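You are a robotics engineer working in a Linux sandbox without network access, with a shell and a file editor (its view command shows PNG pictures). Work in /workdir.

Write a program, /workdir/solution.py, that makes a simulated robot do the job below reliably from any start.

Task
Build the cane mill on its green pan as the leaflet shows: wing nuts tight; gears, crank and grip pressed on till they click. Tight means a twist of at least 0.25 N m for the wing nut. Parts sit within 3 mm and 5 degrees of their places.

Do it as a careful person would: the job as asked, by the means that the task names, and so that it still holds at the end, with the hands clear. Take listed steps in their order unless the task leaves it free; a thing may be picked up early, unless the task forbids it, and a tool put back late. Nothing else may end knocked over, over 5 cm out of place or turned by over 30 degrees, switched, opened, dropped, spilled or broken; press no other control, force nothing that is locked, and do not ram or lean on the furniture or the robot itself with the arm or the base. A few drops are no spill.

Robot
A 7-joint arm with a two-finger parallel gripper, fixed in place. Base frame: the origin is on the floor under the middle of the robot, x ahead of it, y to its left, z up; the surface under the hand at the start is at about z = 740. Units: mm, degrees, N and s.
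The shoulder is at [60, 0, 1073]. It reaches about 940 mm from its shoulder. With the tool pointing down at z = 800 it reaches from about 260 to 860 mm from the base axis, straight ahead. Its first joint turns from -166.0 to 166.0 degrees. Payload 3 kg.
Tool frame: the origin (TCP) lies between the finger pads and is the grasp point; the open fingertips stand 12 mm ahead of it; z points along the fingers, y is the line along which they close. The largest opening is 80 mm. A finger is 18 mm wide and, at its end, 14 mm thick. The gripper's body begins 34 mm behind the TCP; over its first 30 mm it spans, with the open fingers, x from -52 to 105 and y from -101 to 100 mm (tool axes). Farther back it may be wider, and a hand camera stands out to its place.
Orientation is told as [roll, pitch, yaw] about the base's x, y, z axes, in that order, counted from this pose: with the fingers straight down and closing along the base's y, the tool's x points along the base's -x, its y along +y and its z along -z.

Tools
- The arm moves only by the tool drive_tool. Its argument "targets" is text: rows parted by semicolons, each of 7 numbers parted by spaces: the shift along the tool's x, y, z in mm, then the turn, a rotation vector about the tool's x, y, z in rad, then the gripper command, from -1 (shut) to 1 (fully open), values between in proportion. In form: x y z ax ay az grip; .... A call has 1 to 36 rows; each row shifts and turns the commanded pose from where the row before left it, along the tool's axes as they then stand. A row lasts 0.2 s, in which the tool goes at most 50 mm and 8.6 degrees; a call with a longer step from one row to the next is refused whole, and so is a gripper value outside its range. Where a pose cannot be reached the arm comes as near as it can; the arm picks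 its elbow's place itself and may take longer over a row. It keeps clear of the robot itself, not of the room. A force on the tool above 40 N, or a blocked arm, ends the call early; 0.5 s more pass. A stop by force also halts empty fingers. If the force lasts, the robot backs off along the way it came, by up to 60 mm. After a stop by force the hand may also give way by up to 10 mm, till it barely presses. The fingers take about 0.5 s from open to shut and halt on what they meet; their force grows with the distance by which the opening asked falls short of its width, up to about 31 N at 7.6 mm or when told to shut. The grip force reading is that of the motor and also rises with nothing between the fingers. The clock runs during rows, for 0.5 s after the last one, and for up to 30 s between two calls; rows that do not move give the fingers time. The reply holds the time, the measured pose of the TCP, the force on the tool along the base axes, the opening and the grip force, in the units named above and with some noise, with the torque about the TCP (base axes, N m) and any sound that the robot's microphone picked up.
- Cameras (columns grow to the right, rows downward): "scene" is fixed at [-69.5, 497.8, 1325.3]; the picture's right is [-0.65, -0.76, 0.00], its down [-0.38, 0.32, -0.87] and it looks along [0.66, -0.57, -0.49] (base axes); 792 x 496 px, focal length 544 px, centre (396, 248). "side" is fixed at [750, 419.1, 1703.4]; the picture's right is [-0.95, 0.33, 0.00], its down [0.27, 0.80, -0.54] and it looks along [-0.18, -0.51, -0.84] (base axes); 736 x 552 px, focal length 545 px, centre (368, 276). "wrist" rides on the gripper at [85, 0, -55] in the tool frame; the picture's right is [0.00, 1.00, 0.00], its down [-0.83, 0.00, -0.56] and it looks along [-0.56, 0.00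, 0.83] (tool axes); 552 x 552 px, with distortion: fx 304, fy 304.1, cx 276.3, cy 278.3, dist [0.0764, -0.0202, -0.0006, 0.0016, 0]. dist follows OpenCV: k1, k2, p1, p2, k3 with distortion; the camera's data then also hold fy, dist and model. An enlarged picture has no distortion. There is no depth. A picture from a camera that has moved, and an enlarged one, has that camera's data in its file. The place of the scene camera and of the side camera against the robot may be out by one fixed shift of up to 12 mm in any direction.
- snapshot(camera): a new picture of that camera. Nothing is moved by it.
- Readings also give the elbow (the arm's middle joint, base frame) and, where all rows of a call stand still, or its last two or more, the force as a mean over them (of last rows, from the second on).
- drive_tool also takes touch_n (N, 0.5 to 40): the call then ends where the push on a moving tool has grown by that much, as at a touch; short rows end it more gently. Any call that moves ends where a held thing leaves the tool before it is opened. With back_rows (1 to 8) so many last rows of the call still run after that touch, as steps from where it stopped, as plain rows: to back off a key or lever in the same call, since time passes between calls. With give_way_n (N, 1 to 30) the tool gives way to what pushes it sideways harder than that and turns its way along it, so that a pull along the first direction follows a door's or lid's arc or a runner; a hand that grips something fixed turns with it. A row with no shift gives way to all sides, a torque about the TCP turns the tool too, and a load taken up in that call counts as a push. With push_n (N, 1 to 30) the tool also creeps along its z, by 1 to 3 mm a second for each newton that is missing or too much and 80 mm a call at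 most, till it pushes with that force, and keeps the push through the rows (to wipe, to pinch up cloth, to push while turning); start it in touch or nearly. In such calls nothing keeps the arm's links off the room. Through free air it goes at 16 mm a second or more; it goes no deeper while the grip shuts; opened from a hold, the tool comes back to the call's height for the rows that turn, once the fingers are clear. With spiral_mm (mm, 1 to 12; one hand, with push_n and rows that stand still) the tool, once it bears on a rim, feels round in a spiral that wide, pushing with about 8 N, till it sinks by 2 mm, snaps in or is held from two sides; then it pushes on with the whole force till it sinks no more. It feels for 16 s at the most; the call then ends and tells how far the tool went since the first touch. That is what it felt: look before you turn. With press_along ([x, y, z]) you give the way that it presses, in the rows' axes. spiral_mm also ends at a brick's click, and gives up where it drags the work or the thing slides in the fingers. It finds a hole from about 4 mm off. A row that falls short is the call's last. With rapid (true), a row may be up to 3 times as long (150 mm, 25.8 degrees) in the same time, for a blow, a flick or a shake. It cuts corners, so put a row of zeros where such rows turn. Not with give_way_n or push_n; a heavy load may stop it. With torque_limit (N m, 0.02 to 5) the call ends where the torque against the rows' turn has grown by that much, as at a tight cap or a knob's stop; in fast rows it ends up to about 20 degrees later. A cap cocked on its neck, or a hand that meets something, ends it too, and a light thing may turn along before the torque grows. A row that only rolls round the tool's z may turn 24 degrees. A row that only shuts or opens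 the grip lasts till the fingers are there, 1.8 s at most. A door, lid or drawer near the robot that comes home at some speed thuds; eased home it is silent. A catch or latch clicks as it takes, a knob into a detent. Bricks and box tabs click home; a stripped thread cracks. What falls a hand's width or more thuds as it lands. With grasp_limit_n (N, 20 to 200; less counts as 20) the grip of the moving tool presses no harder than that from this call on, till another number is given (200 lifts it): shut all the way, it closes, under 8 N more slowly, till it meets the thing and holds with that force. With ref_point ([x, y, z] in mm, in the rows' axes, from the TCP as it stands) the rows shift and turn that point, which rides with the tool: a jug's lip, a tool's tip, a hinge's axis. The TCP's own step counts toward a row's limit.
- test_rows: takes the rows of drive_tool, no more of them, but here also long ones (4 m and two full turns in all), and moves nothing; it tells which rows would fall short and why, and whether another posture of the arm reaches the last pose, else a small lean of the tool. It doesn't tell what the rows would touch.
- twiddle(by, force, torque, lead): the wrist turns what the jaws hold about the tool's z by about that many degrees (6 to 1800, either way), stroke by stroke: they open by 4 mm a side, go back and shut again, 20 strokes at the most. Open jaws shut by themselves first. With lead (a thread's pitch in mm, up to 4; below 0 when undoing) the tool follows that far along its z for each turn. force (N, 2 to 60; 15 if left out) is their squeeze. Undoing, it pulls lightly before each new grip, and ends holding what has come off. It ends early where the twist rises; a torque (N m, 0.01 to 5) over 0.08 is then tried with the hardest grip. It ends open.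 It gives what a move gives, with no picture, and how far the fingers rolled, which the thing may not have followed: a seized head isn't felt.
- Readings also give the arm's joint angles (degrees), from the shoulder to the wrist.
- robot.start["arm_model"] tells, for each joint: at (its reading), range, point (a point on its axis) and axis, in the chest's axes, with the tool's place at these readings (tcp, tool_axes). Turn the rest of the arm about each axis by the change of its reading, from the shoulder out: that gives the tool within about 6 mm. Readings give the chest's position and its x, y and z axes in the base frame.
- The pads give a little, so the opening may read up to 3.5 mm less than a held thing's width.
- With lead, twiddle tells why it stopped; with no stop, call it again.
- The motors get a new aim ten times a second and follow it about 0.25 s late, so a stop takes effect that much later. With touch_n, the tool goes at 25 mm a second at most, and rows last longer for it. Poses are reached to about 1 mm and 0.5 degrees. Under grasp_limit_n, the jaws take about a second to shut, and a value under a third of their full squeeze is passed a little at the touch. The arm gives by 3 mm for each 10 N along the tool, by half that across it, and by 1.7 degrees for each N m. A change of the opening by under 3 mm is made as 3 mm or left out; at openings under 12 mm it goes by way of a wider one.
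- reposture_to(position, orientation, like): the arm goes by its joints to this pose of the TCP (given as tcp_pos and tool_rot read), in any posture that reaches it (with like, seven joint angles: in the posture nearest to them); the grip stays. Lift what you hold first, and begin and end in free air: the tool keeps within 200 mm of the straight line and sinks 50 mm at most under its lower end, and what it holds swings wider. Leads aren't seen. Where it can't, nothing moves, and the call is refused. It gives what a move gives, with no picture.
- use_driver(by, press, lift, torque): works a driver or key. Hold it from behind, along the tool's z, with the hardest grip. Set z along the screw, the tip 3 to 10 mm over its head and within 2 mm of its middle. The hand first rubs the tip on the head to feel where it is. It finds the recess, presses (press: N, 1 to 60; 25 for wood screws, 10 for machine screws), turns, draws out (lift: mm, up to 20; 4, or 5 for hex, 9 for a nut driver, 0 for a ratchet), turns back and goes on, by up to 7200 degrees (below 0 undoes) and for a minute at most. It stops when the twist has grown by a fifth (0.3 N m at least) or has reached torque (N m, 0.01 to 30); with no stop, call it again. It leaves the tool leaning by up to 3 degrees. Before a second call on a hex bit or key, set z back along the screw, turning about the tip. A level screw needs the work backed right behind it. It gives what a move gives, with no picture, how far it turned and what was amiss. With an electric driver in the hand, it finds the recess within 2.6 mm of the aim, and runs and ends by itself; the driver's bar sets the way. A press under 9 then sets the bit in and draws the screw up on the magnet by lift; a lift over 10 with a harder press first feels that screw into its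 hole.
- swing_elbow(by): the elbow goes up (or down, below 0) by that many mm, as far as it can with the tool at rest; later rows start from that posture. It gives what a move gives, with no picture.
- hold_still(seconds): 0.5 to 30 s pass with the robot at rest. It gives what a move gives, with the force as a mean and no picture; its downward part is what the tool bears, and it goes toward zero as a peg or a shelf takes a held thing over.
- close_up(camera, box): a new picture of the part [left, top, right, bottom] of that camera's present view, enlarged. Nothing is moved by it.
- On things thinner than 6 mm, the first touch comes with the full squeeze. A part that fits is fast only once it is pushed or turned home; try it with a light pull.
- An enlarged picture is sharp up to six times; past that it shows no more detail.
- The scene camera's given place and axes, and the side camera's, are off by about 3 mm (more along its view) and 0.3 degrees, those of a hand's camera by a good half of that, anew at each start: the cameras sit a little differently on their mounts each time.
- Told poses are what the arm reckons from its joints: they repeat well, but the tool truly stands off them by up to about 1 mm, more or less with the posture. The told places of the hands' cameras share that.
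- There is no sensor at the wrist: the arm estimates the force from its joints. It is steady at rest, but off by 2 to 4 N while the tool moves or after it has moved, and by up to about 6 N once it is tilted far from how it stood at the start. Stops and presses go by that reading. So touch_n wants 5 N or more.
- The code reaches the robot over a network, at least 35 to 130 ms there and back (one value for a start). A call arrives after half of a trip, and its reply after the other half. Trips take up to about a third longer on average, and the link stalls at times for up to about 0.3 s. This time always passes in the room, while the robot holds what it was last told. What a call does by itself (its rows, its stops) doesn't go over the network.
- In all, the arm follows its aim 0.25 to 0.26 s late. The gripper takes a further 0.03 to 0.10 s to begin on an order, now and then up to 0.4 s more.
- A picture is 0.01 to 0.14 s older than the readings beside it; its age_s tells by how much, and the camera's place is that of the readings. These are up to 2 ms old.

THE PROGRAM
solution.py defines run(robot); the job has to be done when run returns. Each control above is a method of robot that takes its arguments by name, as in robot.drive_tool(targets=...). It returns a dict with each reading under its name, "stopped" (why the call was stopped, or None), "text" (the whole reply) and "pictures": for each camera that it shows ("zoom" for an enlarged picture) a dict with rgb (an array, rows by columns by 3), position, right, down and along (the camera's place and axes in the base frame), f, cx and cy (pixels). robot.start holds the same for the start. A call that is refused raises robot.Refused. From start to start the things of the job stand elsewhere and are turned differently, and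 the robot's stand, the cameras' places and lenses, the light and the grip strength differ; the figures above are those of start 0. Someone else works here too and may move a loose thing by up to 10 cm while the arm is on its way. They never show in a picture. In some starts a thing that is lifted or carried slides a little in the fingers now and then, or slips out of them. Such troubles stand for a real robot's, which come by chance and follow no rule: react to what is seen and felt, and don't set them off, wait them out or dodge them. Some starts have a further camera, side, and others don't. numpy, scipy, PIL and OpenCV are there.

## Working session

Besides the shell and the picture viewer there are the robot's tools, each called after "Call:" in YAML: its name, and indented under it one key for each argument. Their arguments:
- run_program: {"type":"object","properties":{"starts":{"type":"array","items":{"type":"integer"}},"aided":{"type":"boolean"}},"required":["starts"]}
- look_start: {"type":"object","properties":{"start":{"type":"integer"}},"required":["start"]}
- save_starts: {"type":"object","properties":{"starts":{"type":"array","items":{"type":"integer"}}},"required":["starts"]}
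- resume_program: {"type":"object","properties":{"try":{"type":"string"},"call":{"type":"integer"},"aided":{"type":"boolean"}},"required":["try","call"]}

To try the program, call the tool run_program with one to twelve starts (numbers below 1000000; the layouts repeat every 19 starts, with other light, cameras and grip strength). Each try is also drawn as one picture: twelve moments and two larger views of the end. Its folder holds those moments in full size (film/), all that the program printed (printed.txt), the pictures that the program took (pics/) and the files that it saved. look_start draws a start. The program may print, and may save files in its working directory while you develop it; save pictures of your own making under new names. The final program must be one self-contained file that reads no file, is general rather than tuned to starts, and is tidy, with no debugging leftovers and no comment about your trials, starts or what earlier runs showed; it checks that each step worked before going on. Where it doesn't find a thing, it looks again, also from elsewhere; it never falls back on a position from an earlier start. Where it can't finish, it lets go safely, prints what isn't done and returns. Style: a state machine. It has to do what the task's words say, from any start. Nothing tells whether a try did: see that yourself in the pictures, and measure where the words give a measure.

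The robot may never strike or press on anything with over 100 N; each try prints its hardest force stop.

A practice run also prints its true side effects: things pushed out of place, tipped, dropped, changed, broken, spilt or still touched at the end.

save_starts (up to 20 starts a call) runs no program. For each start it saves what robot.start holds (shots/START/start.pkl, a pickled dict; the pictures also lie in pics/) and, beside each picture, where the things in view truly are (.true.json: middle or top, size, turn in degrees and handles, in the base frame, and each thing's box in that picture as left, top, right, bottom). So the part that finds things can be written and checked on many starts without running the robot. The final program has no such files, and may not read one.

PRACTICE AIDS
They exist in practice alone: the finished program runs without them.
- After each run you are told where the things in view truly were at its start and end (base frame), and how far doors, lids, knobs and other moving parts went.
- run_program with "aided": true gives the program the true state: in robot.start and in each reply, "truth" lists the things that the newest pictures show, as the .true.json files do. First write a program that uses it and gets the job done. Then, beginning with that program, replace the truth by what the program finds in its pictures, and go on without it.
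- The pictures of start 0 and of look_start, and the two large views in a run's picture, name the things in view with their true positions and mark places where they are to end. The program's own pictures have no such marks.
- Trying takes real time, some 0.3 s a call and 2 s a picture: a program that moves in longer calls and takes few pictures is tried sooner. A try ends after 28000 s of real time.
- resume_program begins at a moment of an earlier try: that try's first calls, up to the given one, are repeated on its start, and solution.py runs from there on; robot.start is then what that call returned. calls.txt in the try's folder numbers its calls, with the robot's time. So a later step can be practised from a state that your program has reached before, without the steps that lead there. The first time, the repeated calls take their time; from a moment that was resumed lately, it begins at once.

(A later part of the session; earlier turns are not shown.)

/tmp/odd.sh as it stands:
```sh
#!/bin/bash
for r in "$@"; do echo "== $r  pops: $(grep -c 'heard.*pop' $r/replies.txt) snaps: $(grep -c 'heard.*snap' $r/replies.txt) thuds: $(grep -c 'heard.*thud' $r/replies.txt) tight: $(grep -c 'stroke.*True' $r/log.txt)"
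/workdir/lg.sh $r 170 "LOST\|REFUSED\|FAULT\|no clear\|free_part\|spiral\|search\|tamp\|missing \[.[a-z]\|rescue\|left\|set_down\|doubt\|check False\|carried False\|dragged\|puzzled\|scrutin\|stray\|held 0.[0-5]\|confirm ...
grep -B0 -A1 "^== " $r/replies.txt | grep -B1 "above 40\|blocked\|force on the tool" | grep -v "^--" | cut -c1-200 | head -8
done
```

```bash
cd /workdir && cat src/70_eyes.py
```

```text
# ---------------------------------------------------------------- looking

FOUND = 0.45
CLEARLY = 0.62
AS_SEEN = (20, 20, 1, 1, 1, 20)
IN_MILL = (4, 4, 3, 2, 2, 6)
IN_FINGERS = (4, 1, 4, 0.8, 6, 4)


class Eyes:
    """Finds things with the hand's camera and keeps the scene up to date."""

    def __init__(self, arm, scene, planner):
        self.arm, self.scene, self.planner = arm, scene, planner
        self.tint, self.doubts = None, []

    def sighting(self, picture, skip=None):
        self.tint = self.tint or table_tint(picture)
        return Sighting(picture, self.tint, self.scene.in_the_way(picture, skip))

    def fit(self, shape, T, pictures, slack, reaches, skip=None, **more):
        return fit(shape, T, pictures, slack, reaches, lambda p: self.scene.in_the_way(p, skip), **more)

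    def view(self, targets, distance, **wishes):
        """Takes the camera to where it sees the targets; tells whether it got there."""
        place = self.planner.viewpoint(np.reshape(targets, (-1, 3)), distance, **wishes)
        return place is not None and self.planner.travel(*place)

    def station(self, azimuth, radius, height, pitch):
        """Takes the camera high over the table, looking away from the robot; tells whether it got there."""
        eye = carry(turn(Z, azimuth), (radius, 0, self.scene.floor + height))
        tool = tool_pose((0, 0, 0), azimuth, pitch)
        tool = pose(at=eye - (tool @ self.arm.mount)[:3, 3]) @ tool
        postures, strain = self.arm.kinematics.solve(tool)
        return np.isfinite(strain[0]) and self.planner.travel(tool, postures[0])

    def scan(self, kinds=KINDS, sure=0.58):
        """Looks at all that is in view: forgets loose things that have left, and adds those that are missing."""
        scene, picture = self.scene, self.arm.photo()
        for thing in [t for t in scene.things if not t.fitted and t is not scene.held]:
            if self.has_left(thing, picture):
                log("  left", thing.kind.name, thing.middle)
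                scene.forget(thing)
        sighting = self.sighting(picture)
        outline = sighting.table_outline()
        if outline is None:
            return
        fixed = [np.argwhere(picture.silhouette(t.shape, t.pose))[:, None, ::-1] for t in scene.things if t.fitted]
        within = np.zeros(picture.rgb.shape[:2], np.uint8)
        within = cv2.fillConvexPoly(within, cv2.convexHull(np.vstack([outline] + fixed).astype(np.int32)), 1) > 0
        corners = picture.ground(outline[:, 0], scene.floor)[:, :2]
        scene.extend_table(corners[np.linalg.norm(corners, axis=1) < 1300])
        for colour in (GREEN, RED, PALE, BRASS, GREY):
            tried = np.zeros_like(within)
            while wanted := [kind for kind in scene.missing() if kind.colour == colour and kind in kinds]:
                patches = sighting.patches(colour, within & ~tried)
                if not patches:
                    break
                spot = picture.ground(patches[0].mean(0), scene.floor + 40)
                near = np.linalg.norm(spot[:2]) < 1100 and scene.on_table(spot) > 20
                thing = near and self.recognise(sighting, patches[0], wanted, sure)
                if thing:
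                    scene.things.append(thing)
                    sighting.cover(thing.shape, thing.pose)
                else:
                    tried[patches[0][:, 1], patches[0][:, 0]] = True
                    self.doubts += [(colour, picture.ground(patches[0].mean(0), scene.floor + 15))] * int(near)

    def settle_doubts(self):
        """Looks from nearby at the patches that were not recognised, as long as things of their colour are missing."""
        doubts, seen = self.doubts, []
        for colour, spot in sorted(doubts, key=lambda doubt: np.linalg.norm(doubt[1][:2])):
            if self.scene.unexplained(colour, spot) and all(np.linalg.norm(spot - other) > 50 for other in seen):
                seen.append(spot)
                log("  doubt", colour, spot)
                self.doubts = []
                if self.view(spot, 300):
                    self.scan(sure=FOUND)
                for still in [p for c, p in self.doubts if c == colour and np.linalg.norm(p - spot) < 70][:1]:
                    self.puzzle_out(colour, still)
        self.doubts = []

    def stray(self, picture, colour):
        return Stray(picture, self.tint, self.scene.in_the_way(picture), self.scene.floor, colour)

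    def puzzle_out(self, colour, spot):
        """Finds, from several sides, a missing part of the colour that leans or lies on something near the spot."""
        scene, strays, looks = self.scene, [], []
        kinds = [kind for kind in scene.missing() if kind.colour == colour and kind.pinches]
        if not kinds or not scene.unexplained(colour, spot):
            return
        around = np.vstack([np.eye(3), -np.eye(3)]) * (max(kind.shape.radius for kind in kinds) + 30)
        while len(strays) < 3 and len(looks) < len(strays) + 2 and self.view(spot + around / 8, 280, unlike=looks):
            stray = self.stray(self.arm.photo(spot + around), colour)
            looks.append(stray.picture.camera[:3, 2])
            if stray.pick(spot):
                strays.append(stray)
                spot = meeting_point(strays) if len(strays) > 1 else stray.spot(stray.patch)
        if len(strays) < 2:
            return
        pictures = [stray.picture for stray in strays]
        T, edges, kind = max(((*self.fit_freely(kind.shape, likely_poses(kind, strays, 120), pictures), kind)
                              for kind in kinds), key=lambda found: found[1])
        log("  puzzled", kind.name, edges, carry(T, kind.shape.middle), angle(T[:3, 2], Z), len(strays), spot)
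        if edges > FOUND + 0.05:
            scene.things.append(Thing(kind, T))

    def fit_freely(self, shape, guesses, pictures, skip=None):
        """The best fit, of any lean and at any height above the table, that the guesses lead to."""
        fits = [(T, 0.0) for T in guesses]
        for keep, reaches in ((24, (max(5, shape.radius / 8),)), (8, (4, 2.5)), (1, (2.5, 1.5, 1.2))):
            fits = [self.fit(shape, T, pictures, FREE, reaches, skip) for T, _ in fits]
            fits = [(T, edges * (carry(T, shape.corners)[:, 2].min() > self.scene.floor - 2 * reaches[-1])) for T, edges in fits]
            fits = sorted(fits, key=lambda found: -found[1])[:keep]
        return fits[0]

    def scrutinise(self, thing):
        """Fits a loose thing from three sides, as it may lean on something."""
        pictures = []
        while len(pictures) < 3 and self.view(thing.marks, 190 + thing.shape.radius, skip=thing,
                                              unlike=[picture.camera[:3, 2] for picture in pictures]):
            pictures.append(self.arm.photo(np.vstack([thing.corners + offset for offset in (15, -15)])))
        if len(pictures) < 2:
            return
        leans = [turn(axis, lean) for axis in (X, Y, unit(X + Y), unit(X - Y)) for lean in (-24, -12, 12, 24)]
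        guesses = [raised(about(thing.middle, lean) @ thing.pose, up) for lean in leans + [UP] for up in (0, 8, 18)]
        level = self.fit(thing.shape, thing.pose, pictures, AS_SEEN, (5, 2.5, 1.2), thing)
        free = self.fit_freely(thing.shape, guesses, pictures, thing)
        log("  scrutinised", thing.kind.name, level[1], free[1], gap(level[0], free[0]))
        T, edges = free if free[1] > level[1] + 0.04 else level
        if edges > FOUND:
            thing.pose = T

    def rummage(self, spot, kinds):
        """Looks from three sides for missing parts that lie on or against known things around the spot."""
        scene, looks, seen = self.scene, [], []
        while len(looks) < 3 and set(kinds) & set(scene.missing()) and self.view(spot, 400, unlike=looks):
            picture = self.arm.photo(spot + 200 * np.array([X, Y, -X, -Y]))
            looks.append(picture.camera[:3, 2])
            for colour in {kind.colour for kind in scene.missing() if kind in kinds}:
                stray = self.stray(picture, colour)
                spots = [p for p in map(stray.spot, stray.found) if scene.on_table(p) > 20 and np.linalg.norm(p - spot) < 260]
                for near in spots[:3]:
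                    if all(np.linalg.norm(near - other) > 30 for other in seen):
                        seen.append(near)
                        log("  stray", colour, near)
                        self.puzzle_out(colour, near)

    def has_left(self, thing, picture):
        """Whether the picture shows bare table where the thing was."""
        if not picture.shows(picture.project(thing.middle), 30):
            return False
        sighting = self.sighting(picture, thing)
        inside = picture.silhouette(thing.shape, thing.pose, thing.kind.colour) > 0
        seen = inside & ~sighting.covered
        if seen.sum() < max(60, 0.5 * inside.sum()):
            return False
        if np.mean(sighting.labels[seen] == TABLE) < (0.6 if thing.kind.colour == GREY else 0.3):
            return False
        return self.fit(thing.shape, thing.pose, [picture], ON_TABLE, (5, 2.5), thing)[1] < 0.35

    def recognise(self, sighting, patch, kinds, sure):
        """The thing, of one of the kinds, that a patch of colour belongs to."""
        scene, picture = self.scene, sighting.picture
        guesses = [(kind, T) for kind in kinds for T in sighting.guesses(kind, patch, scene.floor)]
        if not guesses or not picture.shows(patch, 2).all():
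            return None
        close = self.arm.photo(np.vstack([carry(T, kind.shape.corners) for kind, T in guesses]))
        detail = self.sighting(close)

        def judge(kind, T, reach):
            slack = (1e3, 1e3, 5, 0.3, 0.3, 1e3) if kind is SLEEVE else ON_TABLE
            T, edges = self.fit(kind.shape, T, [close], slack, (reach, reach / 2 + 0.5, 1.7))
            return edges + 0.5 * detail.match(kind, T) - 0.08 * (T[2, 2] < -0.5), edges, kind, T

        def best(found):
            return max(found, key=lambda f: f[0])

        def turned(kind, T, yaw):
            return about(carry(T, kind.shape.solids[0].corners.mean(0)), turn(Z, yaw)) @ T

        found = [judge(kind, T, max(5.0, kind.shape.radius / 12)) for kind, T in guesses]
        _, _, kind, T = best(found)
        for yaws in ((0, 8, -8), (180,)):
            others = [judge(kind, turned(kind, T, yaw), 4) for yaw in yaws]
            found += others + [judge(kind, near, 2.5) for near in beside(best(others)[3], 3)]
        if 0.6 < best(found)[0] and best(found)[1] < CLEARLY + 0.08:
            found += [judge(kind, near, 3) for kind, T in guesses if kind is best(found)[2]
                      for yaw in (-3.5, 0, 3.5) for near in beside(turned(kind, T, yaw), 3)]
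        merit, edges, kind, T = best(found)
        shown = detail.share(kind.shape.solids[0], T)
        log("  recognise", kind.name, merit, edges, carry(T, kind.shape.middle).round(), shown)
        sure = 0.3 if kind is BASE else sure
        whole = shown > (0.9 if kind.shape.radius > 100 else 0.4 if edges > 0.7 else 0.7)
        if edges < sure - 0.05 or merit < sure + 0.35 or not whole:
            return None
        thing = Thing(kind, T)
        thing.picture = close
        return thing

    def search(self, kinds):
        """Looks around the spots where things were lost, and then over the whole table, for the missing kinds."""
        scene, ahead = self.scene, heading(self.scene.mill[:, 1])

        def missing():
            return [kind for kind in scene.missing() if kind in kinds]

        while scene.lost:
            kind, spot = scene.lost.pop()
            if kind in scene.missing() and self.view(spot, 420):
                self.scan()
                self.settle_doubts()
                if scene.near_mill(spot):
                    self.rummage(spot, [kind])
        for azimuths, radius, pitch in (((0, -44, 44, -22, 22), 380, 12), ((-70, 70, -35, 35, 0), 420, 30)):
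            for azimuth in azimuths:
                if missing() and self.station(ahead + azimuth, radius, 470, pitch):
                    self.scan()
            self.settle_doubts()
        for holder in scene.of(BOARD) + scene.of(RACK) + scene.of(BASE):
            self.rummage(holder.middle, kinds)

    def find_leaflet(self, ahead):
        """Seeks the leaflet, which faces the robot, by its drawings; tells whether it was found."""
        shape, picture = LEAFLET.shape, self.arm.photo()
        sighting = self.sighting(picture)
        ink = np.isin(sighting.labels, (RED, PALE, GREEN, BRASS)) & ~sighting.covered
        ink = cv2.GaussianBlur(ink.astype(np.float32), (0, 0), 1.5)
        drawings, points = Shape(shape.solids[2:]), shape.solids[0].skin(12)
        away = drawings.distance(points)
        inked, blank = points[away < 2][::4], points[away > 9][::18]
        points = np.vstack([inked, blank])
        weights = np.r_[np.full(len(inked), 1 / len(inked)), np.full(len(blank), -1.5 / len(blank))]
        feet = carry(turn(Z, ahead), [(x, y, self.scene.floor) for x in range(600, 1200, 8) for y in range(-448, 449, 8)])
        facings = [turn(Z, ahead - 90 + yaw) for yaw in range(-36, 37, 4)]
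        scores = np.array([cv2.remap(ink, picture.project(feet[:, None] + carry(facing, points)).astype(np.float32),
                                     None, cv2.INTER_NEAREST) @ weights for facing in facings])
        found = []
        for _ in range(5):
            spot = feet[scores.max(0).argmax()]
            near = np.linalg.norm(feet - spot, axis=1) < 50
            for i in np.argsort(-scores[:, near].max(1))[:4]:
                T = pose(at=feet[near][scores[i, near].argmax()]) @ facings[i]
                found.append(self.fit(shape, T, [picture], ON_TABLE, (10, 5, 3)))
            scores[:, near] = -1
        T, edges = max(found, key=lambda f: f[1])
        log("  leaflet", edges, T[:3, 3], heading(T[:, 0]), np.round([f[1] for f in found], 2).max(), np.median([f[1] for f in found]))
        if edges > 0.25:
            self.scene.things.append(Thing(LEAFLET, T))
            self.scene.things[-1].picture = picture
            self.scene.extend_table(self.scene.things[-1].corners)
        return edges > 0.25

    def calibrate(self):
        """Views the base from several sides to learn how the camera sits on the hand; tells how well that fits."""
        base, pictures = self.scene.of(BASE)[0], []
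        targets = carry(base.pose, [(x, y, 50) for x in (-70, 70) for y in (-70, 20)])
        for distance, toward in ((230, (0, 0.3, -1)), (260, (0.7, 0, -1)), (420, (0, 0.1, -1)),
                                 (260, (-0.7, 0, -1)), (250, (0, 0.9, -1))):
            if self.view(targets, distance, toward=base.pose[:3, :3] @ toward, skip=base):
                pictures.append(self.arm.photo(carry(base.pose, [(x, y, z) for x in (-150, 150) for y, z in ((-95, 30), (20, 150))])))
        if len(pictures) < 3:
            return 0.0
        T, correction = base.pose, self.arm.correction
        prior = 1 / np.array([1e3, 1e3, 1e3, 0.002, 0.002, 1e3, 2, 2, 3, 0.005, 0.005, 0.005]) ** 2
        for reach in (5, 3, 2, 1.5, 1.5):
            traces = [Trace(p, BASE_EDGES, T, reach, self.scene.in_the_way(p, base), 800) for p in pictures]
            for width in reach * np.array([0.6, 0.4, 0.3]):
                H = np.diag(prior)
                g = prior * np.r_[0, 0, 0, np.cross(Z, T[:3, 2]), unscrew(correction)]
                for trace in traces:
                    error, weight = trace.misfit(T, width)
                    push, points, camera = trace.gradient(T), carry(T, trace.points), trace.picture.camera
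                    J = np.hstack([push, np.cross(points - T[:3, 3], push), -push @ camera[:3, :3],
                                   -np.cross(points - camera[:3, 3], push) @ camera[:3, :3]])
                    weight = weight * 60 / (len(weight) + 60)
                    H, g = H + J.T @ (J * weight[:, None]), g + J.T @ (error * weight)
                step = -np.linalg.solve(H, g)
                T, correction = about(T[:3, 3], screw(step[:6])) @ T, correction @ screw(step[6:])
                for picture in pictures:
                    picture.camera = picture.told @ correction
        base.pose, self.arm.correction = pose(turn(Z, heading(T[:, 0]))[:3, :3], T[:3, 3]), correction
        self.relevel(T[2, 3])
        return agreement(traces, T)

    def relevel(self, floor):
        """Fits the things again in the pictures they were found in, now that camera and table are better known."""
        rise, self.scene.floor = floor - self.scene.floor, floor
        for thing in self.scene.things:
            if thing.picture and thing.kind is not BASE:
                picture = thing.picture
                pixel = picture.project(thing.middle)
                picture.camera = picture.told @ self.arm.correction
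                T = pose(at=picture.ground(pixel, thing.middle[2] + rise) - thing.middle) @ thing.pose
                thing.pose = self.fit(thing.shape, T, [picture], ON_TABLE, (3, 1.5), thing)[0]

    def best_fit(self, thing, guesses, picture, slack, reaches, **more):
        """The best fit of the thing from the guesses, tried in order until one fits clearly."""
        best = thing.pose, 0.0
        for guess in guesses:
            T, edges = self.fit(thing.shape, guess, [picture], slack, reaches, thing, **more)
            if edges > best[1] + 0.02:
                best = T, edges
            if best[1] > CLEARLY:
                break
        return best

    def confirm(self, thing, slack=AS_SEEN):
        """Fits the thing anew from where the camera is; tells whether it is about where it was thought to be."""
        picture = self.arm.photo(np.vstack([thing.corners + offset for offset in (8, -8)]))
        T = thing.pose
        afloat = thing.corners[:, 2].min() - self.scene.support(thing.middle)
        if thing.kind is SLEEVE and abs(T[2, 2]) > 0.995 and afloat < 20:
            T = raised(T, -afloat)
        others = [T @ turn(Z, spin) for spin in (11, -11) if thing.kind.fold == TEETH]
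        others += beside(T, 8) + beside(T, 16) if slack is AS_SEEN else [raised(T, 4), raised(T, 9)]
        T, edges = self.best_fit(thing, [T] + others, picture, slack, (5, 2.5, 1.2))
        if edges < CLEARLY:
            T, edges = self.best_fit(thing, [T] + beside(T, 3) + beside(T, 5.5), picture, slack, (2.5, 1.2))
        colour = self.sighting(picture, thing).match(thing.kind, T)
        log("  confirm", thing.kind.name, edges, colour, carry(T, thing.shape.middle) - thing.middle, gap(T, thing.pose)[1])
        if edges > FOUND:
            thing.pose = self.right_way_round(T, picture) if thing.kind is STRAINER else T
            thing.clear = edges > CLEARLY + 0.05
        return edges > FOUND

    @staticmethod
    def right_way_round(T, picture):
        """The strainer's pose, turned over if the end in view shows holes where it should not, or lacks them."""
        middle = STRAINER.shape.middle
        facing = unit(picture.eye - carry(T, middle)) @ T[:3, 2]
        disc = np.mgrid[-12:12:48j, -12:12:48j, 0:1].T[0] + 2 * middle * (facing > 0)
        pixels = picture.project(carry(T, disc)).astype(np.float32)
        if abs(facing) < 0.8 or not picture.shows(pixels).all():
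            return T
        light = np.log(cv2.remap(picture.tones[..., 0], pixels, None, cv2.INTER_LINEAR) + 10)
        holes = np.std(light - cv2.GaussianBlur(light, (0, 0), 4)) > 0.05
        log("  holes", np.std(light - cv2.GaussianBlur(light, (0, 0), 4)), facing)
        return T if holes == (facing > 0) else T @ about(middle, turn(X, 180))

    def inspect(self, thing, slack=AS_SEEN):
        """Confirms the thing from a good viewpoint, or else from a second one."""
        looks = []
        for _ in range(2):
            if self.view(thing.marks, 170 + thing.shape.radius, unlike=looks, skip=thing):
                if self.confirm(thing, slack):
                    return True
                looks.append((self.arm.tool @ self.arm.mount)[:3, 2])
        return False

    def check_held(self):
        """Measures how the held thing sits in the fingers; tells whether it was seen there."""
        scene, tool = self.scene, self.arm.tool
        thing = scene.held
        thing.pose = T = tool @ scene.in_hand
        picture = self.arm.photo(np.vstack([thing.corners, thing.corners - 10 * Z]))
        pads, closing = carry(tool, PAD_MIDDLE * Z), tool[:3, 1]
        across = unit(np.cross(closing, T[:3, 2] + 0.05 * tool[:3, 2]))
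        axes = np.column_stack([across, closing, np.cross(across, closing)])

        def fitted(guess, reaches):
            return self.fit(thing.shape, guess, [picture], IN_FINGERS, reaches, thing, pivot=pads, axes=axes)

        def fitted_near(T, changes):
            rough = [fitted(pose(at=axes @ (x, 0, z)) @ about(pads, turn(closing, droop)) @ T @ turn(Z, spin), (2.5,))
                     for x, z, droop, spin in itertools.product(*changes)]
            return [fitted(guess, (2, 1.2)) for guess, _ in sorted(rough, key=lambda f: -f[1])[:6]]

        def shown(T):
            return len(Trace(picture, thing.shape, T, 1, scene.in_the_way(picture, thing)).index)

        def merit(found):
            T, edges = found
            slid = np.linalg.norm(carry(T @ inverse(thing.pose), pads) - pads)
            return edges * min(1, shown(T) / expected) - 0.0015 * (gap(T, thing.pose)[1] + slid) / math.sqrt(thing.kind.weight)

        expected = 0.6 * shown(T) + 1
        T, edges = fitted(T, (4, 2.5, 1.2))
        spins = (0, 11, -11) if thing.kind.fold == TEETH else (0,)
        for enough, *changes in ((0.8, (-4, 0, 4), (-5, 0, 5), range(-18, 19, 6), spins),
                                 (0.66, (-8, 0, 8), range(-24, 25, 8), range(-100, 101, 10), (0,)),
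                                 (0.8, (-2, 0, 2), (-2, 0, 2), range(-6, 7, 3), (0,))):
            if edges < enough:
                found = max(fitted_near(T, changes), key=merit)
                T, edges = found if merit(found) > merit((T, edges)) + 0.02 else (T, edges)
        log("  held", edges, carry(T, thing.shape.middle) - thing.middle, unscrew(inverse(thing.pose) @ T)[3:] * 57.3)
        if edges > 0.35:
            thing.pose, scene.in_hand = T, inverse(tool) @ T
        return edges > 0.35
```

```bash
cd /workdir && cat src/80_build.py
```

```text
# ---------------------------------------------------------------- the job

MOST_TRIES = 18
ERRAND_TRIES = 6
MOST_STROKES = 24
MOST_SEARCHES = 3
MOST_FAULTS = 5
GIVE = 0.3
PITCH = 1.5
TIGHT = 0.7


class Build:
    """The job as a state machine: each state is a method that returns the next one."""

    def __init__(self, robot):
        self.arm, self.scene = Arm(robot), Scene()
        self.planner = Planner(self.arm, self.scene)
        self.eyes = Eyes(self.arm, self.scene, self.planner)
        self.steps, self.avoid = leaflet_steps(), []
        self.step = self.errand = self.thing = self.move = self.place = self.in_mill = None
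        self.misses, self.stalls, self.fast, self.jolted = 0, 0, False, False

    def run(self, state=None):
        state, faults = state or self.find_mill, 0
        while state:
            log("STATE", state.__name__, self.step.kind.name if self.step else "")
            checkpoint(self, state)
            try:
                state = state()
            except (self.arm.robot.Refused, ArithmeticError, LookupError, ValueError, cv2.error) as fault:
                log("  FAULT", __import__("traceback").format_exc())
                print(f"Trouble in {state.__name__}: {fault}")
                faults += 1
                state = self.take_stock if faults < MOST_FAULTS else self.give_up if faults == MOST_FAULTS else None

    @property
    def to_do(self):
        return [step for step in self.steps if not step.thing]

    def holds(self):
        return self.arm.opening > 2.5 and "left the tool" not in (self.arm.stopped or "")

    def holding(self, place):
        """The tool pose that brings the held part to a place."""
        return place @ inverse(self.scene.in_hand)

    def offset(self, thing, step):
        """How far the thing is beside and above its seat, and how much it leans."""
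        T = inverse(self.scene.mill @ step.seat) @ thing.pose
        T = max((T @ flip for flip in thing.kind.flips), key=lambda T: T[2, 2])
        return np.linalg.norm(T[:2, 3]), T[2, 3], angle(T[:3, 2], Z)

    def let_go(self):
        """Opens the fingers as far as there is room, and backs the hand away."""
        arm, thing = self.arm, self.thing
        arm.grip(self.planner.opening(arm.tool, arm.posture, arm.opening + 1, thing))
        self.scene.held = None
        arm.line(arm.aim @ shift(0, 0, -BACK_OFF), 80)

    # ---- getting to know the table

    def find_mill(self):
        for azimuth in (0, -44, 44, -88, 88, -22, 22, -66, 66):
            if self.eyes.station(azimuth, 380, 470, 12):
                self.eyes.scan([BASE])
            if self.scene.of(BASE):
                return self.survey
        return self.give_up

    def survey(self):
        eyes, ahead = self.eyes, heading(self.scene.mill[:, 1])
        for azimuth in (0, -20, 20):
            if eyes.station(ahead + azimuth, 380, 450, -15) and eyes.find_leaflet(ahead):
                break
        eyes.search(KINDS)
        log("missing", [k.name for k in self.scene.missing()])
        if not any(eyes.calibrate() > FOUND for _ in range(2)):
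            return self.give_up
        log("calibrated", unscrew(self.arm.correction) * (1, 1, 1, 573, 573, 573), self.scene.mill[:3, 3])
        return self.begin_step

    def begin_step(self):
        """Takes up the next step, unless a later step's part has to be moved before the mill shuts it in."""
        if self.jolted:
            return self.review
        if not self.to_do:
            return self.finish
        self.step, self.errand, self.avoid = self.to_do[0], None, []
        for thing, step in self.planner.shut_in(self.to_do).items():
            if step.kind is not self.step.kind and step.tries < ERRAND_TRIES:
                self.step, self.errand = step, thing
                return self.choose
        return self.locate_seat

    def locate_seat(self):
        """Looks at the shaft, and at the gear to mesh with, if the step's part has such."""
        step, scene = self.step, self.scene
        if step.kind is STEEL_GEAR:
            brass = scene.of(BRASS_GEAR)[0]
            self.eyes.inspect(brass, IN_MILL)
            twist = wrap(heading((inverse(scene.mill) @ brass.pose)[:, 0]), 360 / TEETH)
            step.seat[:3, :3] = turn(Z, -twist / 2)[:3, :3]
        if step.shaft:
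            carrier, tip = step.shaft[0].thing, step.shaft[1]
            self.eyes.inspect(carrier, IN_MILL)
            log("  shaft", carry(inverse(scene.mill) @ carrier.pose, tip)[:2] - step.seat[:2, 3])
            step.seat[:2, 3] = carry(inverse(scene.mill) @ carrier.pose, tip)[:2]
        return self.choose

    def search(self):
        """Finds the things that were lost from sight; the step's part may have fallen into its place."""
        scene, step = self.scene, self.step
        seat = scene.mill @ step.seat
        if any(kind is step.kind and np.linalg.norm((spot - seat[:3, 3])[:2]) < 60 for kind, spot in scene.lost):
            thing = Thing(step.kind, raised(seat, step.stop))
            if not self.errand and self.eyes.inspect(thing, IN_MILL) and thing.clear:
                scene.things.append(thing)
                self.thing, self.place, self.misses = thing, seat, 0
                return self.check
        self.eyes.search([step.kind] + [kind for kind, _ in scene.lost])
        log("missing", [k.name for k in self.scene.missing()])
        step.searches += not scene.loose(step.kind)
        if step.searches == MOST_SEARCHES:
            step.tries = MOST_TRIES
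        return self.begin_step if self.errand or self.jolted else self.choose

    def review(self):
        """After a fall or a knock, makes sure that the parts which only stand in the mill are still there."""
        self.jolted = False
        covered = any(thing.fitted for thing in self.scene.of(BRIDGE))
        for step in self.steps:
            if step.thing and (step.kind is STRAINER or not covered):
                if not self.eyes.inspect(step.thing, IN_MILL):
                    self.scene.forget(step.thing)
                    step.thing = None
        return self.begin_step

    # ---- taking a part

    def choose(self):
        """Picks a part for the step, sees how it lies now, and plans how to take it."""
        step, scene = self.step, self.scene
        step.tries += 1
        if step.tries > (ERRAND_TRIES if self.errand else MOST_TRIES):
            return self.begin_step if self.errand else self.give_up
        if scene.lost or not scene.loose(step.kind):
            return self.search
        things = sorted(scene.loose(step.kind), key=lambda t: abs(np.linalg.norm(t.middle[:2]) - 480))
        for self.thing in [self.errand] if self.errand else things:
            if not self.eyes.inspect(self.thing):
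                scene.forget(self.thing)
                return self.search
            self.eyes.scan()
            if scene.lost:
                return self.search
            if self.avoid or not self.thing.clear:
                self.eyes.scrutinise(self.thing)
            self.move, self.in_mill = ((self.planner.detour(self.thing, step, self.avoid), False) if self.errand
                                       else self.planner.transfer(self.thing, step, self.avoid))
            if self.move:
                log("  move", self.move.cost, self.in_mill, "grasp at", self.move.grasp[:3, 3], "w", self.move.width, "tilt", tilts((self.thing.pose @ self.move.grasp)[None]), "at", self.thing.middle)
                return self.approach
        return self.improvise

    def improvise(self):
        """The part cannot be taken squarely: plans a rough move for it, or else moves its nearest neighbour."""
        thing = self.thing
        self.move, self.in_mill = self.planner.rescue(thing, self.avoid), False
        if self.move:
            log("  rescue", "grasp at", self.move.grasp[:3, 3], "span", self.move.span, "tilt", tilts((thing.pose @ self.move.grasp)[None]), "drag", None if self.move.drag is None else self.move.drag[:3, 3])
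            return self.approach
        others = [(step, other) for step in self.to_do for other in self.scene.loose(step.kind)
                  if other is not thing and step.tries < ERRAND_TRIES]
        gaps = [thing.shape.distance(carry(inverse(thing.pose), other.marks)).min() + 30 * step.tries for step, other in others]
        if min(gaps, default=np.inf) < 160:
            (self.step, self.errand), self.avoid = others[np.argmin(gaps)], []
            return self.choose
        self.avoid = []
        return self.begin_step

    def approach(self):
        """Brings the open hand before the part and makes sure that it still lies there."""
        arm, thing, move = self.arm, self.thing, self.move
        planned = thing.pose
        take = planned @ move.grasp
        if not self.planner.travel(take @ shift(0, 0, -STAND_OFF), move.posture):
            self.avoid.append(move.grasp)
            return self.choose
        arm.grip(self.planner.opening(take, move.posture, move.span, thing))
        if not self.eyes.confirm(thing):
            self.avoid.append(move.grasp)
            return self.choose
        if not thing.kind.fold:
            thing.pose = thing.pose @ turn(Z, heading((inverse(thing.pose) @ planned)[:, 0]))
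        distance, degrees = gap(take, thing.pose @ move.grasp)
        return self.grasp if distance < 5 and degrees < 8 else self.choose

    def grasp(self):
        arm, thing, move = self.arm, self.thing, self.move
        take = thing.pose @ move.grasp
        arm.line(take @ shift(0, 0, -45), 100)
        arm.line(take @ shift(0, 0, -5), 25, touch_n=9)
        for _ in range(2):
            if gap(arm.tool, take)[0] > 1.5:
                arm.line(take, 8, touch_n=9)
        log("  at grasp", arm.stopped, unscrew(inverse(take) @ arm.tool)[:3], arm.force)
        if gap(arm.tool, take)[0] < 3:
            arm.grip(0)
            log("  width", arm.opening, move.width, arm.reply["grip_force"], arm.force)
            if move.width - 5.5 < arm.opening < move.span + 3:
                thing.pose = thing.pose @ move.slew
                self.scene.held, self.scene.in_hand = thing, inverse(arm.tool) @ thing.pose
                return self.lift if move.drag is None else self.drag
        self.avoid.append(move.grasp)
        arm.grip(self.planner.opening(arm.tool, arm.posture, move.span, thing))
        arm.line(arm.aim @ shift(0, 0, -STAND_OFF), 80)
        return self.choose

    def drag(self):
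        arm = self.arm
        arm.line(self.move.drag @ raised(arm.aim, 1), 25, touch_n=15)
        log("  dragged", arm.stopped, arm.force)
        return self.leave

    def lift(self):
        arm, step = self.arm, self.step
        beside, above, _ = self.offset(self.thing, step)
        lifted = arm.line(raised(arm.aim, LIFT + (max(0, step.entry - above) if beside < 6 else 0)), 25, touch_n=18)
        if not self.holds():
            return self.recover
        if not lifted and arm.stopped:
            self.avoid.append(self.move.grasp)
            self.let_go()
            return self.choose
        self.eyes.check_held()
        self.misses = self.stalls = 0
        return self.carry

    def recover(self):
        """The part has left the fingers: lets it come to rest, and marks where to look for it."""
        arm, scene, thing = self.arm, self.scene, self.thing
        thing.pose, scene.held = arm.tool @ scene.in_hand, None
        log("  LOST", arm.stopped, arm.opening, thing.middle)
        self.jolted = scene.near_mill(thing.middle)
        scene.forget(thing)
        arm.stay(10)
        arm.line(arm.aim @ shift(0, 0, -BACK_OFF), 80)
        return self.search

    # ---- bringing it to its place

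    def carry(self):
        """Carries the part to above its seat or, if it cannot be fitted as it is held, to a free spot."""
        step = self.step
        found = self.in_mill and self.stalls < 2 and self.planner.destination(step, True)
        self.in_mill = bool(found)
        found = found or self.stalls < 4 and self.planner.destination(step, False)
        if not found:
            self.place = self.thing.pose
            return self.set_down
        self.place, posture = found
        above = raised(self.place, HOVER)
        if self.in_mill:
            above = pose(at=self.scene.mill[:3, 0] * step.aside + step.entry * Z) @ above
        arrived = self.planner.travel(self.holding(above), posture)
        log("  carried", arrived, self.in_mill, "tilt", tilts(self.arm.tool[None]), self.arm.opening, self.arm.stopped)
        if not self.holds():
            return self.recover
        if not arrived:
            self.stalls += 1
            self.eyes.check_held()
            return self.carry
        return self.align if self.in_mill else self.set_down

    def set_down(self):
        """Lays the part on the table, to take it anew."""
        arm, scene, thing = self.arm, self.scene, self.thing
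        self.eyes.check_held()
        clear = carry(self.place, thing.shape.corners)[:, 2].min() - scene.floor
        arm.line(self.holding(raised(self.place, 12 - min(clear, 0))), 60)
        arm.line(self.holding(raised(self.place, -clear - 3)), 15, touch_n=6)
        log("  set down", str(arm.stopped)[:18], carry(arm.tool @ scene.in_hand, thing.shape.corners)[:, 2].min() - scene.floor, arm.force)
        return self.leave

    def leave(self):
        """Lets go of the part on the table."""
        scene, thing = self.scene, self.thing
        if not self.holds():
            return self.recover
        thing.pose = raised(thing.kind.settled(self.arm.tool @ scene.in_hand), scene.floor)
        self.let_go()
        self.step.detours += 1
        self.avoid = []
        return self.begin_step if self.errand else self.choose

    def align(self):
        """Measures the part in the fingers and sets it right over its seat."""
        arm, step = self.arm, self.step
        before = self.scene.in_hand
        self.eyes.check_held()
        if not self.holds():
            return self.recover
        distance, degrees = gap(self.holding(self.place), self.place @ inverse(before))
        if distance > 4 or degrees > 5:
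            arm.line(self.holding(raised(self.place, step.entry + HOVER)), 60)
            return self.carry
        arm.sounds = ""
        arm.line(self.holding(raised(self.place, step.entry + HOVER - 4)), 40)
        arm.line(self.holding(raised(self.place, step.entry + 5)), 40)
        arm.stay()
        log("  hover", arm.force, unscrew(inverse(arm.aim) @ arm.tool)[:3])
        return self.insert

    def insert(self):
        """Lowers the part until it bears on its seat."""
        arm, step, thing = self.arm, self.step, self.thing
        thing.pose = arm.tool @ self.scene.in_hand
        goal = step.drop or step.stop - 5
        arm.line(raised(arm.aim, goal - self.offset(thing, step)[1]), 20, touch_n=10)
        if not self.holds():
            return self.recover
        self.eyes.check_held()
        beside, above, lean = self.offset(thing, step)
        log("  inserted", str(arm.stopped)[:18], beside, above, lean, arm.force, arm.torque, arm.sounds.split())
        if above > step.stop + step.drop + 2.5:
            return self.free_part
        return self.press if step.shoulder and not arm.clicked else self.release

    def free_part(self):
        """The part has stopped short: tries again, feeling for the way in or turning a gear's teeth, then takes it anew."""
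        arm, step = self.arm, self.step
        self.misses += 1
        above = self.offset(self.thing, step)[1]
        on_teeth = step.kind is STEEL_GEAR and above < 13
        if on_teeth:
            step.seat = step.seat @ turn(Z, 120 / TEETH)
        elif self.misses in (2, 4):
            arm.stay(8, push_n=10, spiral_mm=4, press_along=(-arm.aim[2, :3]).tolist())
            log("  spiral", arm.stopped)
            return self.insert if self.holds() else self.recover
        arm.line(raised(arm.aim, step.entry + HOVER - above), 40)
        if not self.holds():
            return self.recover
        self.in_mill = self.misses < 5
        return self.align if self.in_mill and not on_teeth else self.carry

    def press(self):
        """Presses the part on, ever harder, until it clicks, and eases off."""
        arm = self.arm
        for force in (18, 23, 27, 30):
            if not arm.clicked:
                arm.stay(8, push_n=force, press_along=(-arm.aim[2, :3]).tolist())
                log("  pressed", force, str(arm.stopped)[:40], arm.clicked, arm.force, (arm.tool @ self.scene.in_hand)[2, 3] - self.place[2, 3])
        arm.line(raised(arm.aim, GIVE * max(0, arm.force[2])), 15)
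        log("  eased", arm.force)
        return self.release

    def release(self):
        """Lets go of the part; by its grip the crank is first turned into line with the mill."""
        arm, step = self.arm, self.step
        if step.kind is GRIP and arm.clicked:
            back = pose(at=-step.seat[1, 3] * self.scene.mill[:3, 1])
            arm.line(back @ arm.aim, 10, touch_n=10)
            self.place, step.seat[1, 3] = back @ self.place, 0
        self.let_go()
        self.fast = bool(step.shoulder) and arm.clicked
        self.thing.pose = raised(self.place, 0 if self.fast else step.stop)
        self.misses = 0
        return self.check

    def check(self):
        """Sees whether the part sits in its place, and whether it is still to be fastened."""
        step, thing = self.step, self.thing
        seen = step.kind is not STRAINER and self.eyes.confirm(thing, IN_MILL) or self.eyes.inspect(thing, IN_MILL)
        beside, above, lean = self.offset(thing, step)
        log("  check", seen, beside, above, lean, self.fast)
        if not self.fast:
            if not seen:
                self.scene.forget(thing)
                return self.search
            if beside > 3.5 or above > step.stop + 3.5 or lean > 5:
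                return self.choose
            if step.kind is NUT or step.shoulder:
                self.misses += 1
                return self.choose if self.misses > 2 else self.tamp if step.shoulder else self.thread
        thing.fitted, step.thing, self.fast = True, thing, False
        return self.begin_step

    # ---- fastening it

    def reach_over(self, point, yaws, opening):
        """Takes the hand, pointing down, to above a point in the mill; gives its pose at the point, or None."""
        tools = np.array([tool_pose(point, yaw) for yaw in yaws])
        cost, postures = self.planner.rate(tools, np.full(len(tools), opening - 8), self.thing,
                                           [lambda t: shift(0, 0, BACK_OFF) @ t])
        best = cost.argmin()
        if np.isfinite(cost[best]) and self.planner.travel(raised(tools[best], BACK_OFF + 10), postures[best]):
            self.arm.grip(opening)
            return tools[best]
        return None

    def tamp(self):
        """Pushes the part home with the fingertips."""
        arm, (opening, height) = self.arm, self.step.shoulder
        point = self.thing.pose[:3, 3] * (1, 1, 0) + (self.place[2, 3] + height + 12) * Z
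        tool = self.reach_over(point, heading(self.scene.mill[:, 0]) + np.arange(0, 360, 30), opening)
        if tool is not None:
            arm.sounds = ""
            arm.line(raised(tool, 10), 80)
            arm.line(raised(tool, -13), 8, touch_n=36)
            self.fast = arm.clicked
            log("  tamped", arm.stopped, self.fast, arm.force, arm.tool[2, 3] - tool[2, 3])
            arm.line(raised(tool, BACK_OFF), 80)
        return self.check

    def thread(self):
        """Turns the nut down stroke by stroke, looking at it after each, until it is tight on the bridge."""
        arm, nut = self.arm, self.thing
        tool = self.reach_over(nut.pose[:3, 3] + 15 * Z, heading(nut.pose[:, 0]) + np.array([0, 180]), 58)
        if tool is None:
            return self.give_up
        self.eyes.confirm(nut, IN_MILL)
        for _ in range(MOST_STROKES):
            back = wrap(heading(arm.tool[:, 0]) - heading(nut.pose[:, 0]), 180)
            wrist = math.degrees(arm.posture[6]) + back
            arm.roll(back - 180 * math.floor((wrist + 195) / 180) + 0.01, 23)
            arm.line(tool_pose(nut.pose[:3, 3] + 15 * Z, heading(-arm.tool[:, 0])), 50)
            arm.grip(0)
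            before, stroke = arm.tool, min(300, 108 - math.degrees(arm.posture[6]))
            arm.roll(stroke, 12, PITCH * stroke / 360, torque_limit=TIGHT)
            tight = "torque" in (arm.stopped or "")
            turned = heading(arm.tool[:, 0]) - heading(before[:, 0])
            arm.grip(58)
            guess = about(nut.pose[:3, 3], turn(Z, turned)) @ raised(nut.pose, arm.tool[2, 3] - before[2, 3])
            nut.pose, edges = self.eyes.best_fit(nut, [guess @ turn(Z, slip) for slip in (0, 15, 30, 45, 70)],
                                                 arm.photo(carry(guess, nut.shape.corners)), (2, 2, 3, 1, 1, 20), (3, 1.5, 1))
            log("  stroke", stroke, tight, edges, self.offset(nut, self.step)[1])
            self.fast = tight and self.offset(nut, self.step)[1] < 2
            if self.fast:
                break
        arm.line(raised(arm.aim, BACK_OFF), 100)
        return self.check

    # ---- ending

    def take_stock(self):
        """Goes on after a refused call or a failed reckoning."""
        if self.scene.held:
            self.stalls += 1
            return self.carry
        self.arm.line(raised(self.arm.aim, BACK_OFF), 40, touch_n=10)
        return self.begin_step if self.step else self.survey if self.scene.of(BASE) else self.find_mill

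    def finish(self):
        self.eyes.station(heading(self.scene.mill[:, 1]), 380, 470, 12)
        self.arm.grip(OPEN)
        print("Not done: " + ", ".join(step.kind.name for step in self.to_do) if self.to_do else "Done.")

    def give_up(self):
        """Lays down what the hand holds, and ends."""
        arm = self.arm
        if self.scene.held:
            thing = self.scene.held
            thing.pose = arm.tool @ self.scene.in_hand
            arm.line(raised(arm.aim, self.scene.floor - thing.corners[:, 2].min()), 25, touch_n=6)
            self.let_go()
        if self.scene.of(BASE):
            return self.finish
        print("Not done: the mill's base was not found.")
        return None
```

```bash
cd /workdir && grep -n '.\{121,\}' src/*.py | grep -v 'log(' | cut -c1-220; echo; grep -c 'log(' src/*.py; python3 -c "import pyflakes" ; python3 -c "import pycodestyle"; cat /tmp/ed.py; cat /tmp/o.sh; cat /tmp/o1.py
```

```text
src/20_parts.py:34:                  prism(OTHER, [(8, 0), (160, 0), (136, 242)], -170, 170, place=turn(Z, 90) @ turn(X, 90), outline=False),
src/20_parts.py:177:                round_pinches(26, (20, 22.5, 25)) + round_pinches(63, (7, 12), 2) + [(0, height / 2, height, ENDWAYS, 2)],
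src/20_parts.py:190:                    round_pinches(16, (140, 152, 124, 108)) + round_pinches(54, (80, 66, 52, 38, 24), 0.8), (2.5, 0, 68),
src/20_parts.py:198:              [(x, z, 46, ACROSS, abs(x) / 40 + abs(z - 12) / 10) for x in (-80, -37, -20, 0, 20, 37, 80) for z in (12, 16, 8)]
src/35_finding.py:163:        inside = cv2.GaussianBlur(np.maximum(inside, 0.5 * self.covered), (0, 0), 2 * self.picture.f / np.median(self.depth))
src/50_scene.py:45:                and all(t.shape.distance(carry(inverse(t.pose), spot[None]))[0] > 8 for t in self.things if t.kind.colour == colour and not t.fitted))
src/50_scene.py:60:        on_board = any(t.shape.solids[0].distance(carry(inverse(t.pose), point) * (1, 1, 0) + Z) < 0 for t in self.of(BOARD))
src/60_planning.py:86:        """The torque (N mm) with which the thing's weight tries to turn it between the pads; infinite if it would roll."""
src/60_planning.py:99:        return sum(3 * np.exp(-np.linalg.norm((grasps - failed)[:, :3] * (2, 2, 2, 0.1), axis=(1, 2))) for failed in avoid)
src/60_planning.py:131:        efforts = [self.effort(step.kind, self.scene.mill @ step.seat @ flip, grasps, step.fussiness) for flip in step.kind.flips]
src/60_planning.py:172:                + sum(np.linalg.norm((spots - end)[:, :2], axis=1) for end in (thing.middle, self.scene.mill[:3, 3])) / 350
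src/60_planning.py:247:                found.update({thing: step for thing in scene.loose(step.kind) if not self.within_reach(thing, thing.pose)})
src/60_planning.py:277:            cost += reluctance[level][i] / TUG + tilts(tools[i]) / 45 + np.where(self.shunned(takes, avoid) > 1, np.inf, 0)
src/60_planning.py:291:            free = np.isfinite(strain) & (body > 3) & (fingers > 0.7) & (self.thing_room(thing, shifts @ slewed) > wanted)
src/60_planning.py:324:        """By how much a way keeps the wanted room (less near its ends), and on which leg, in which posture, least so."""
src/60_planning.py:364:                yield start + (self.lifted(goal, posture, level, 0) if level > goal[2, 3] + 10 else []) + [(goal, posture)]
src/70_eyes.py:115:            fits = [(T, edges * (carry(T, shape.corners)[:, 2].min() > self.scene.floor - 2 * reaches[-1])) for T, edges in fits]
src/70_eyes.py:144:                spots = [p for p in map(stray.spot, stray.found) if scene.on_table(p) > 20 and np.linalg.norm(p - spot) < 260]
src/70_eyes.py:236:        feet = carry(turn(Z, ahead), [(x, y, self.scene.floor) for x in range(600, 1200, 8) for y in range(-448, 449, 8)])
src/70_eyes.py:263:                pictures.append(self.arm.photo(carry(base.pose, [(x, y, z) for x in (-150, 150) for y, z in ((-95, 30), (20, 150))])))
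src/70_eyes.py:377:            return edges * min(1, shown(T) / expected) - 0.0015 * (gap(T, thing.pose)[1] + slid) / math.sqrt(thing.kind.weight)
src/80_build.py:177:        gaps = [thing.shape.distance(carry(inverse(thing.pose), other.marks)).min() + 30 * step.tries for step, other in others]
src/80_build.py:333:        """The part has stopped short: tries again, feeling for the way in or turning a gear's teeth, then takes it anew."""
src/80_build.py:439:                                                 arm.photo(carry(guess, nut.shape.corners)), (2, 2, 3, 1, 1, 20), (3, 1.5, 1))

src/10_geometry.py:0
src/15_hand.py:0
src/20_parts.py:0
src/30_vision.py:0
src/35_finding.py:1
src/40_arm.py:1
src/50_scene.py:0
src/55_steps.py:0
src/60_planning.py:1
src/70_eyes.py:11
src/80_build.py:22
def sub(f,a,b):
    f='/workdir/src/'+[x for x in __import__('os').listdir('/workdir/src') if x.startswith(str(f))][0]
    s=open(f).read(); assert s.count(a)==1,(f,a,s.count(a)); open(f,'w').write(s.replace(a,b))
def between(f,a,b,new):
    f='/workdir/src/'+[x for x in __import__('os').listdir('/workdir/src') if x.startswith(str(f))][0]
    s=open(f).read(); assert s.count(a)==1,(f,a,s.count(a)); i=s.index(a); j=s.index(b,i+len(a)) if b else len(s)
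    open(f,'w').write(s[:i]+new+s[j:])
#!/bin/bash
cd /workdir; for r in "$@"; do [ -f $r/log.txt ] && W=5000 /tmp/odd.sh $r | sed 's/\[[0-9]*\] doubt [^|]*| //g; s/\[[0-9]*\] calibrated [^|]*| //g; s/np.float64(\([0-9]*\.[0-9]\)[0-9]*)/\1/g; s/\(\.[0-9]\)[0-9]\{3,\}/\1/g; s/confirm \([a-z ]*\) \(0\.[0-9]*\) [^|]*|/c \1 \2 |/g; s/spiral stopped[^|]*|/spiral |/g' | cut -c1-${W:-900} | grep -v '^$'; done; date
import sys; sys.path.insert(0,'/tmp'); from c import *
ims=[]
for a in sys.argv[1:]:
    run,calls=a.split(':'); run='runs/'+run
    for c in map(int,calls.split(',')):
        b=before(run,c); p=shot(run,c,b)
        things=[t for t in b.scene.things if not t.fitted and p.shows(p.project(t.middle))]
        im=overlay(p,[(t.shape,t.pose) for t in things]); cv2.putText(im,'%s %d'%(run[5:],c),(5,30),0,1,(0,0,255),2); ims.append(im)
mont(ims,min(4,len(ims)),450)Traceback (most recent call last):
  File "<string>", line 1, in <module>
    import pyflakes
ModuleNotFoundError: No module named 'pyflakes'
Traceback (most recent call last):
  File "<string>", line 1, in <module>
    import pycodestyle
ModuleNotFoundError: No module named 'pycodestyle'
```

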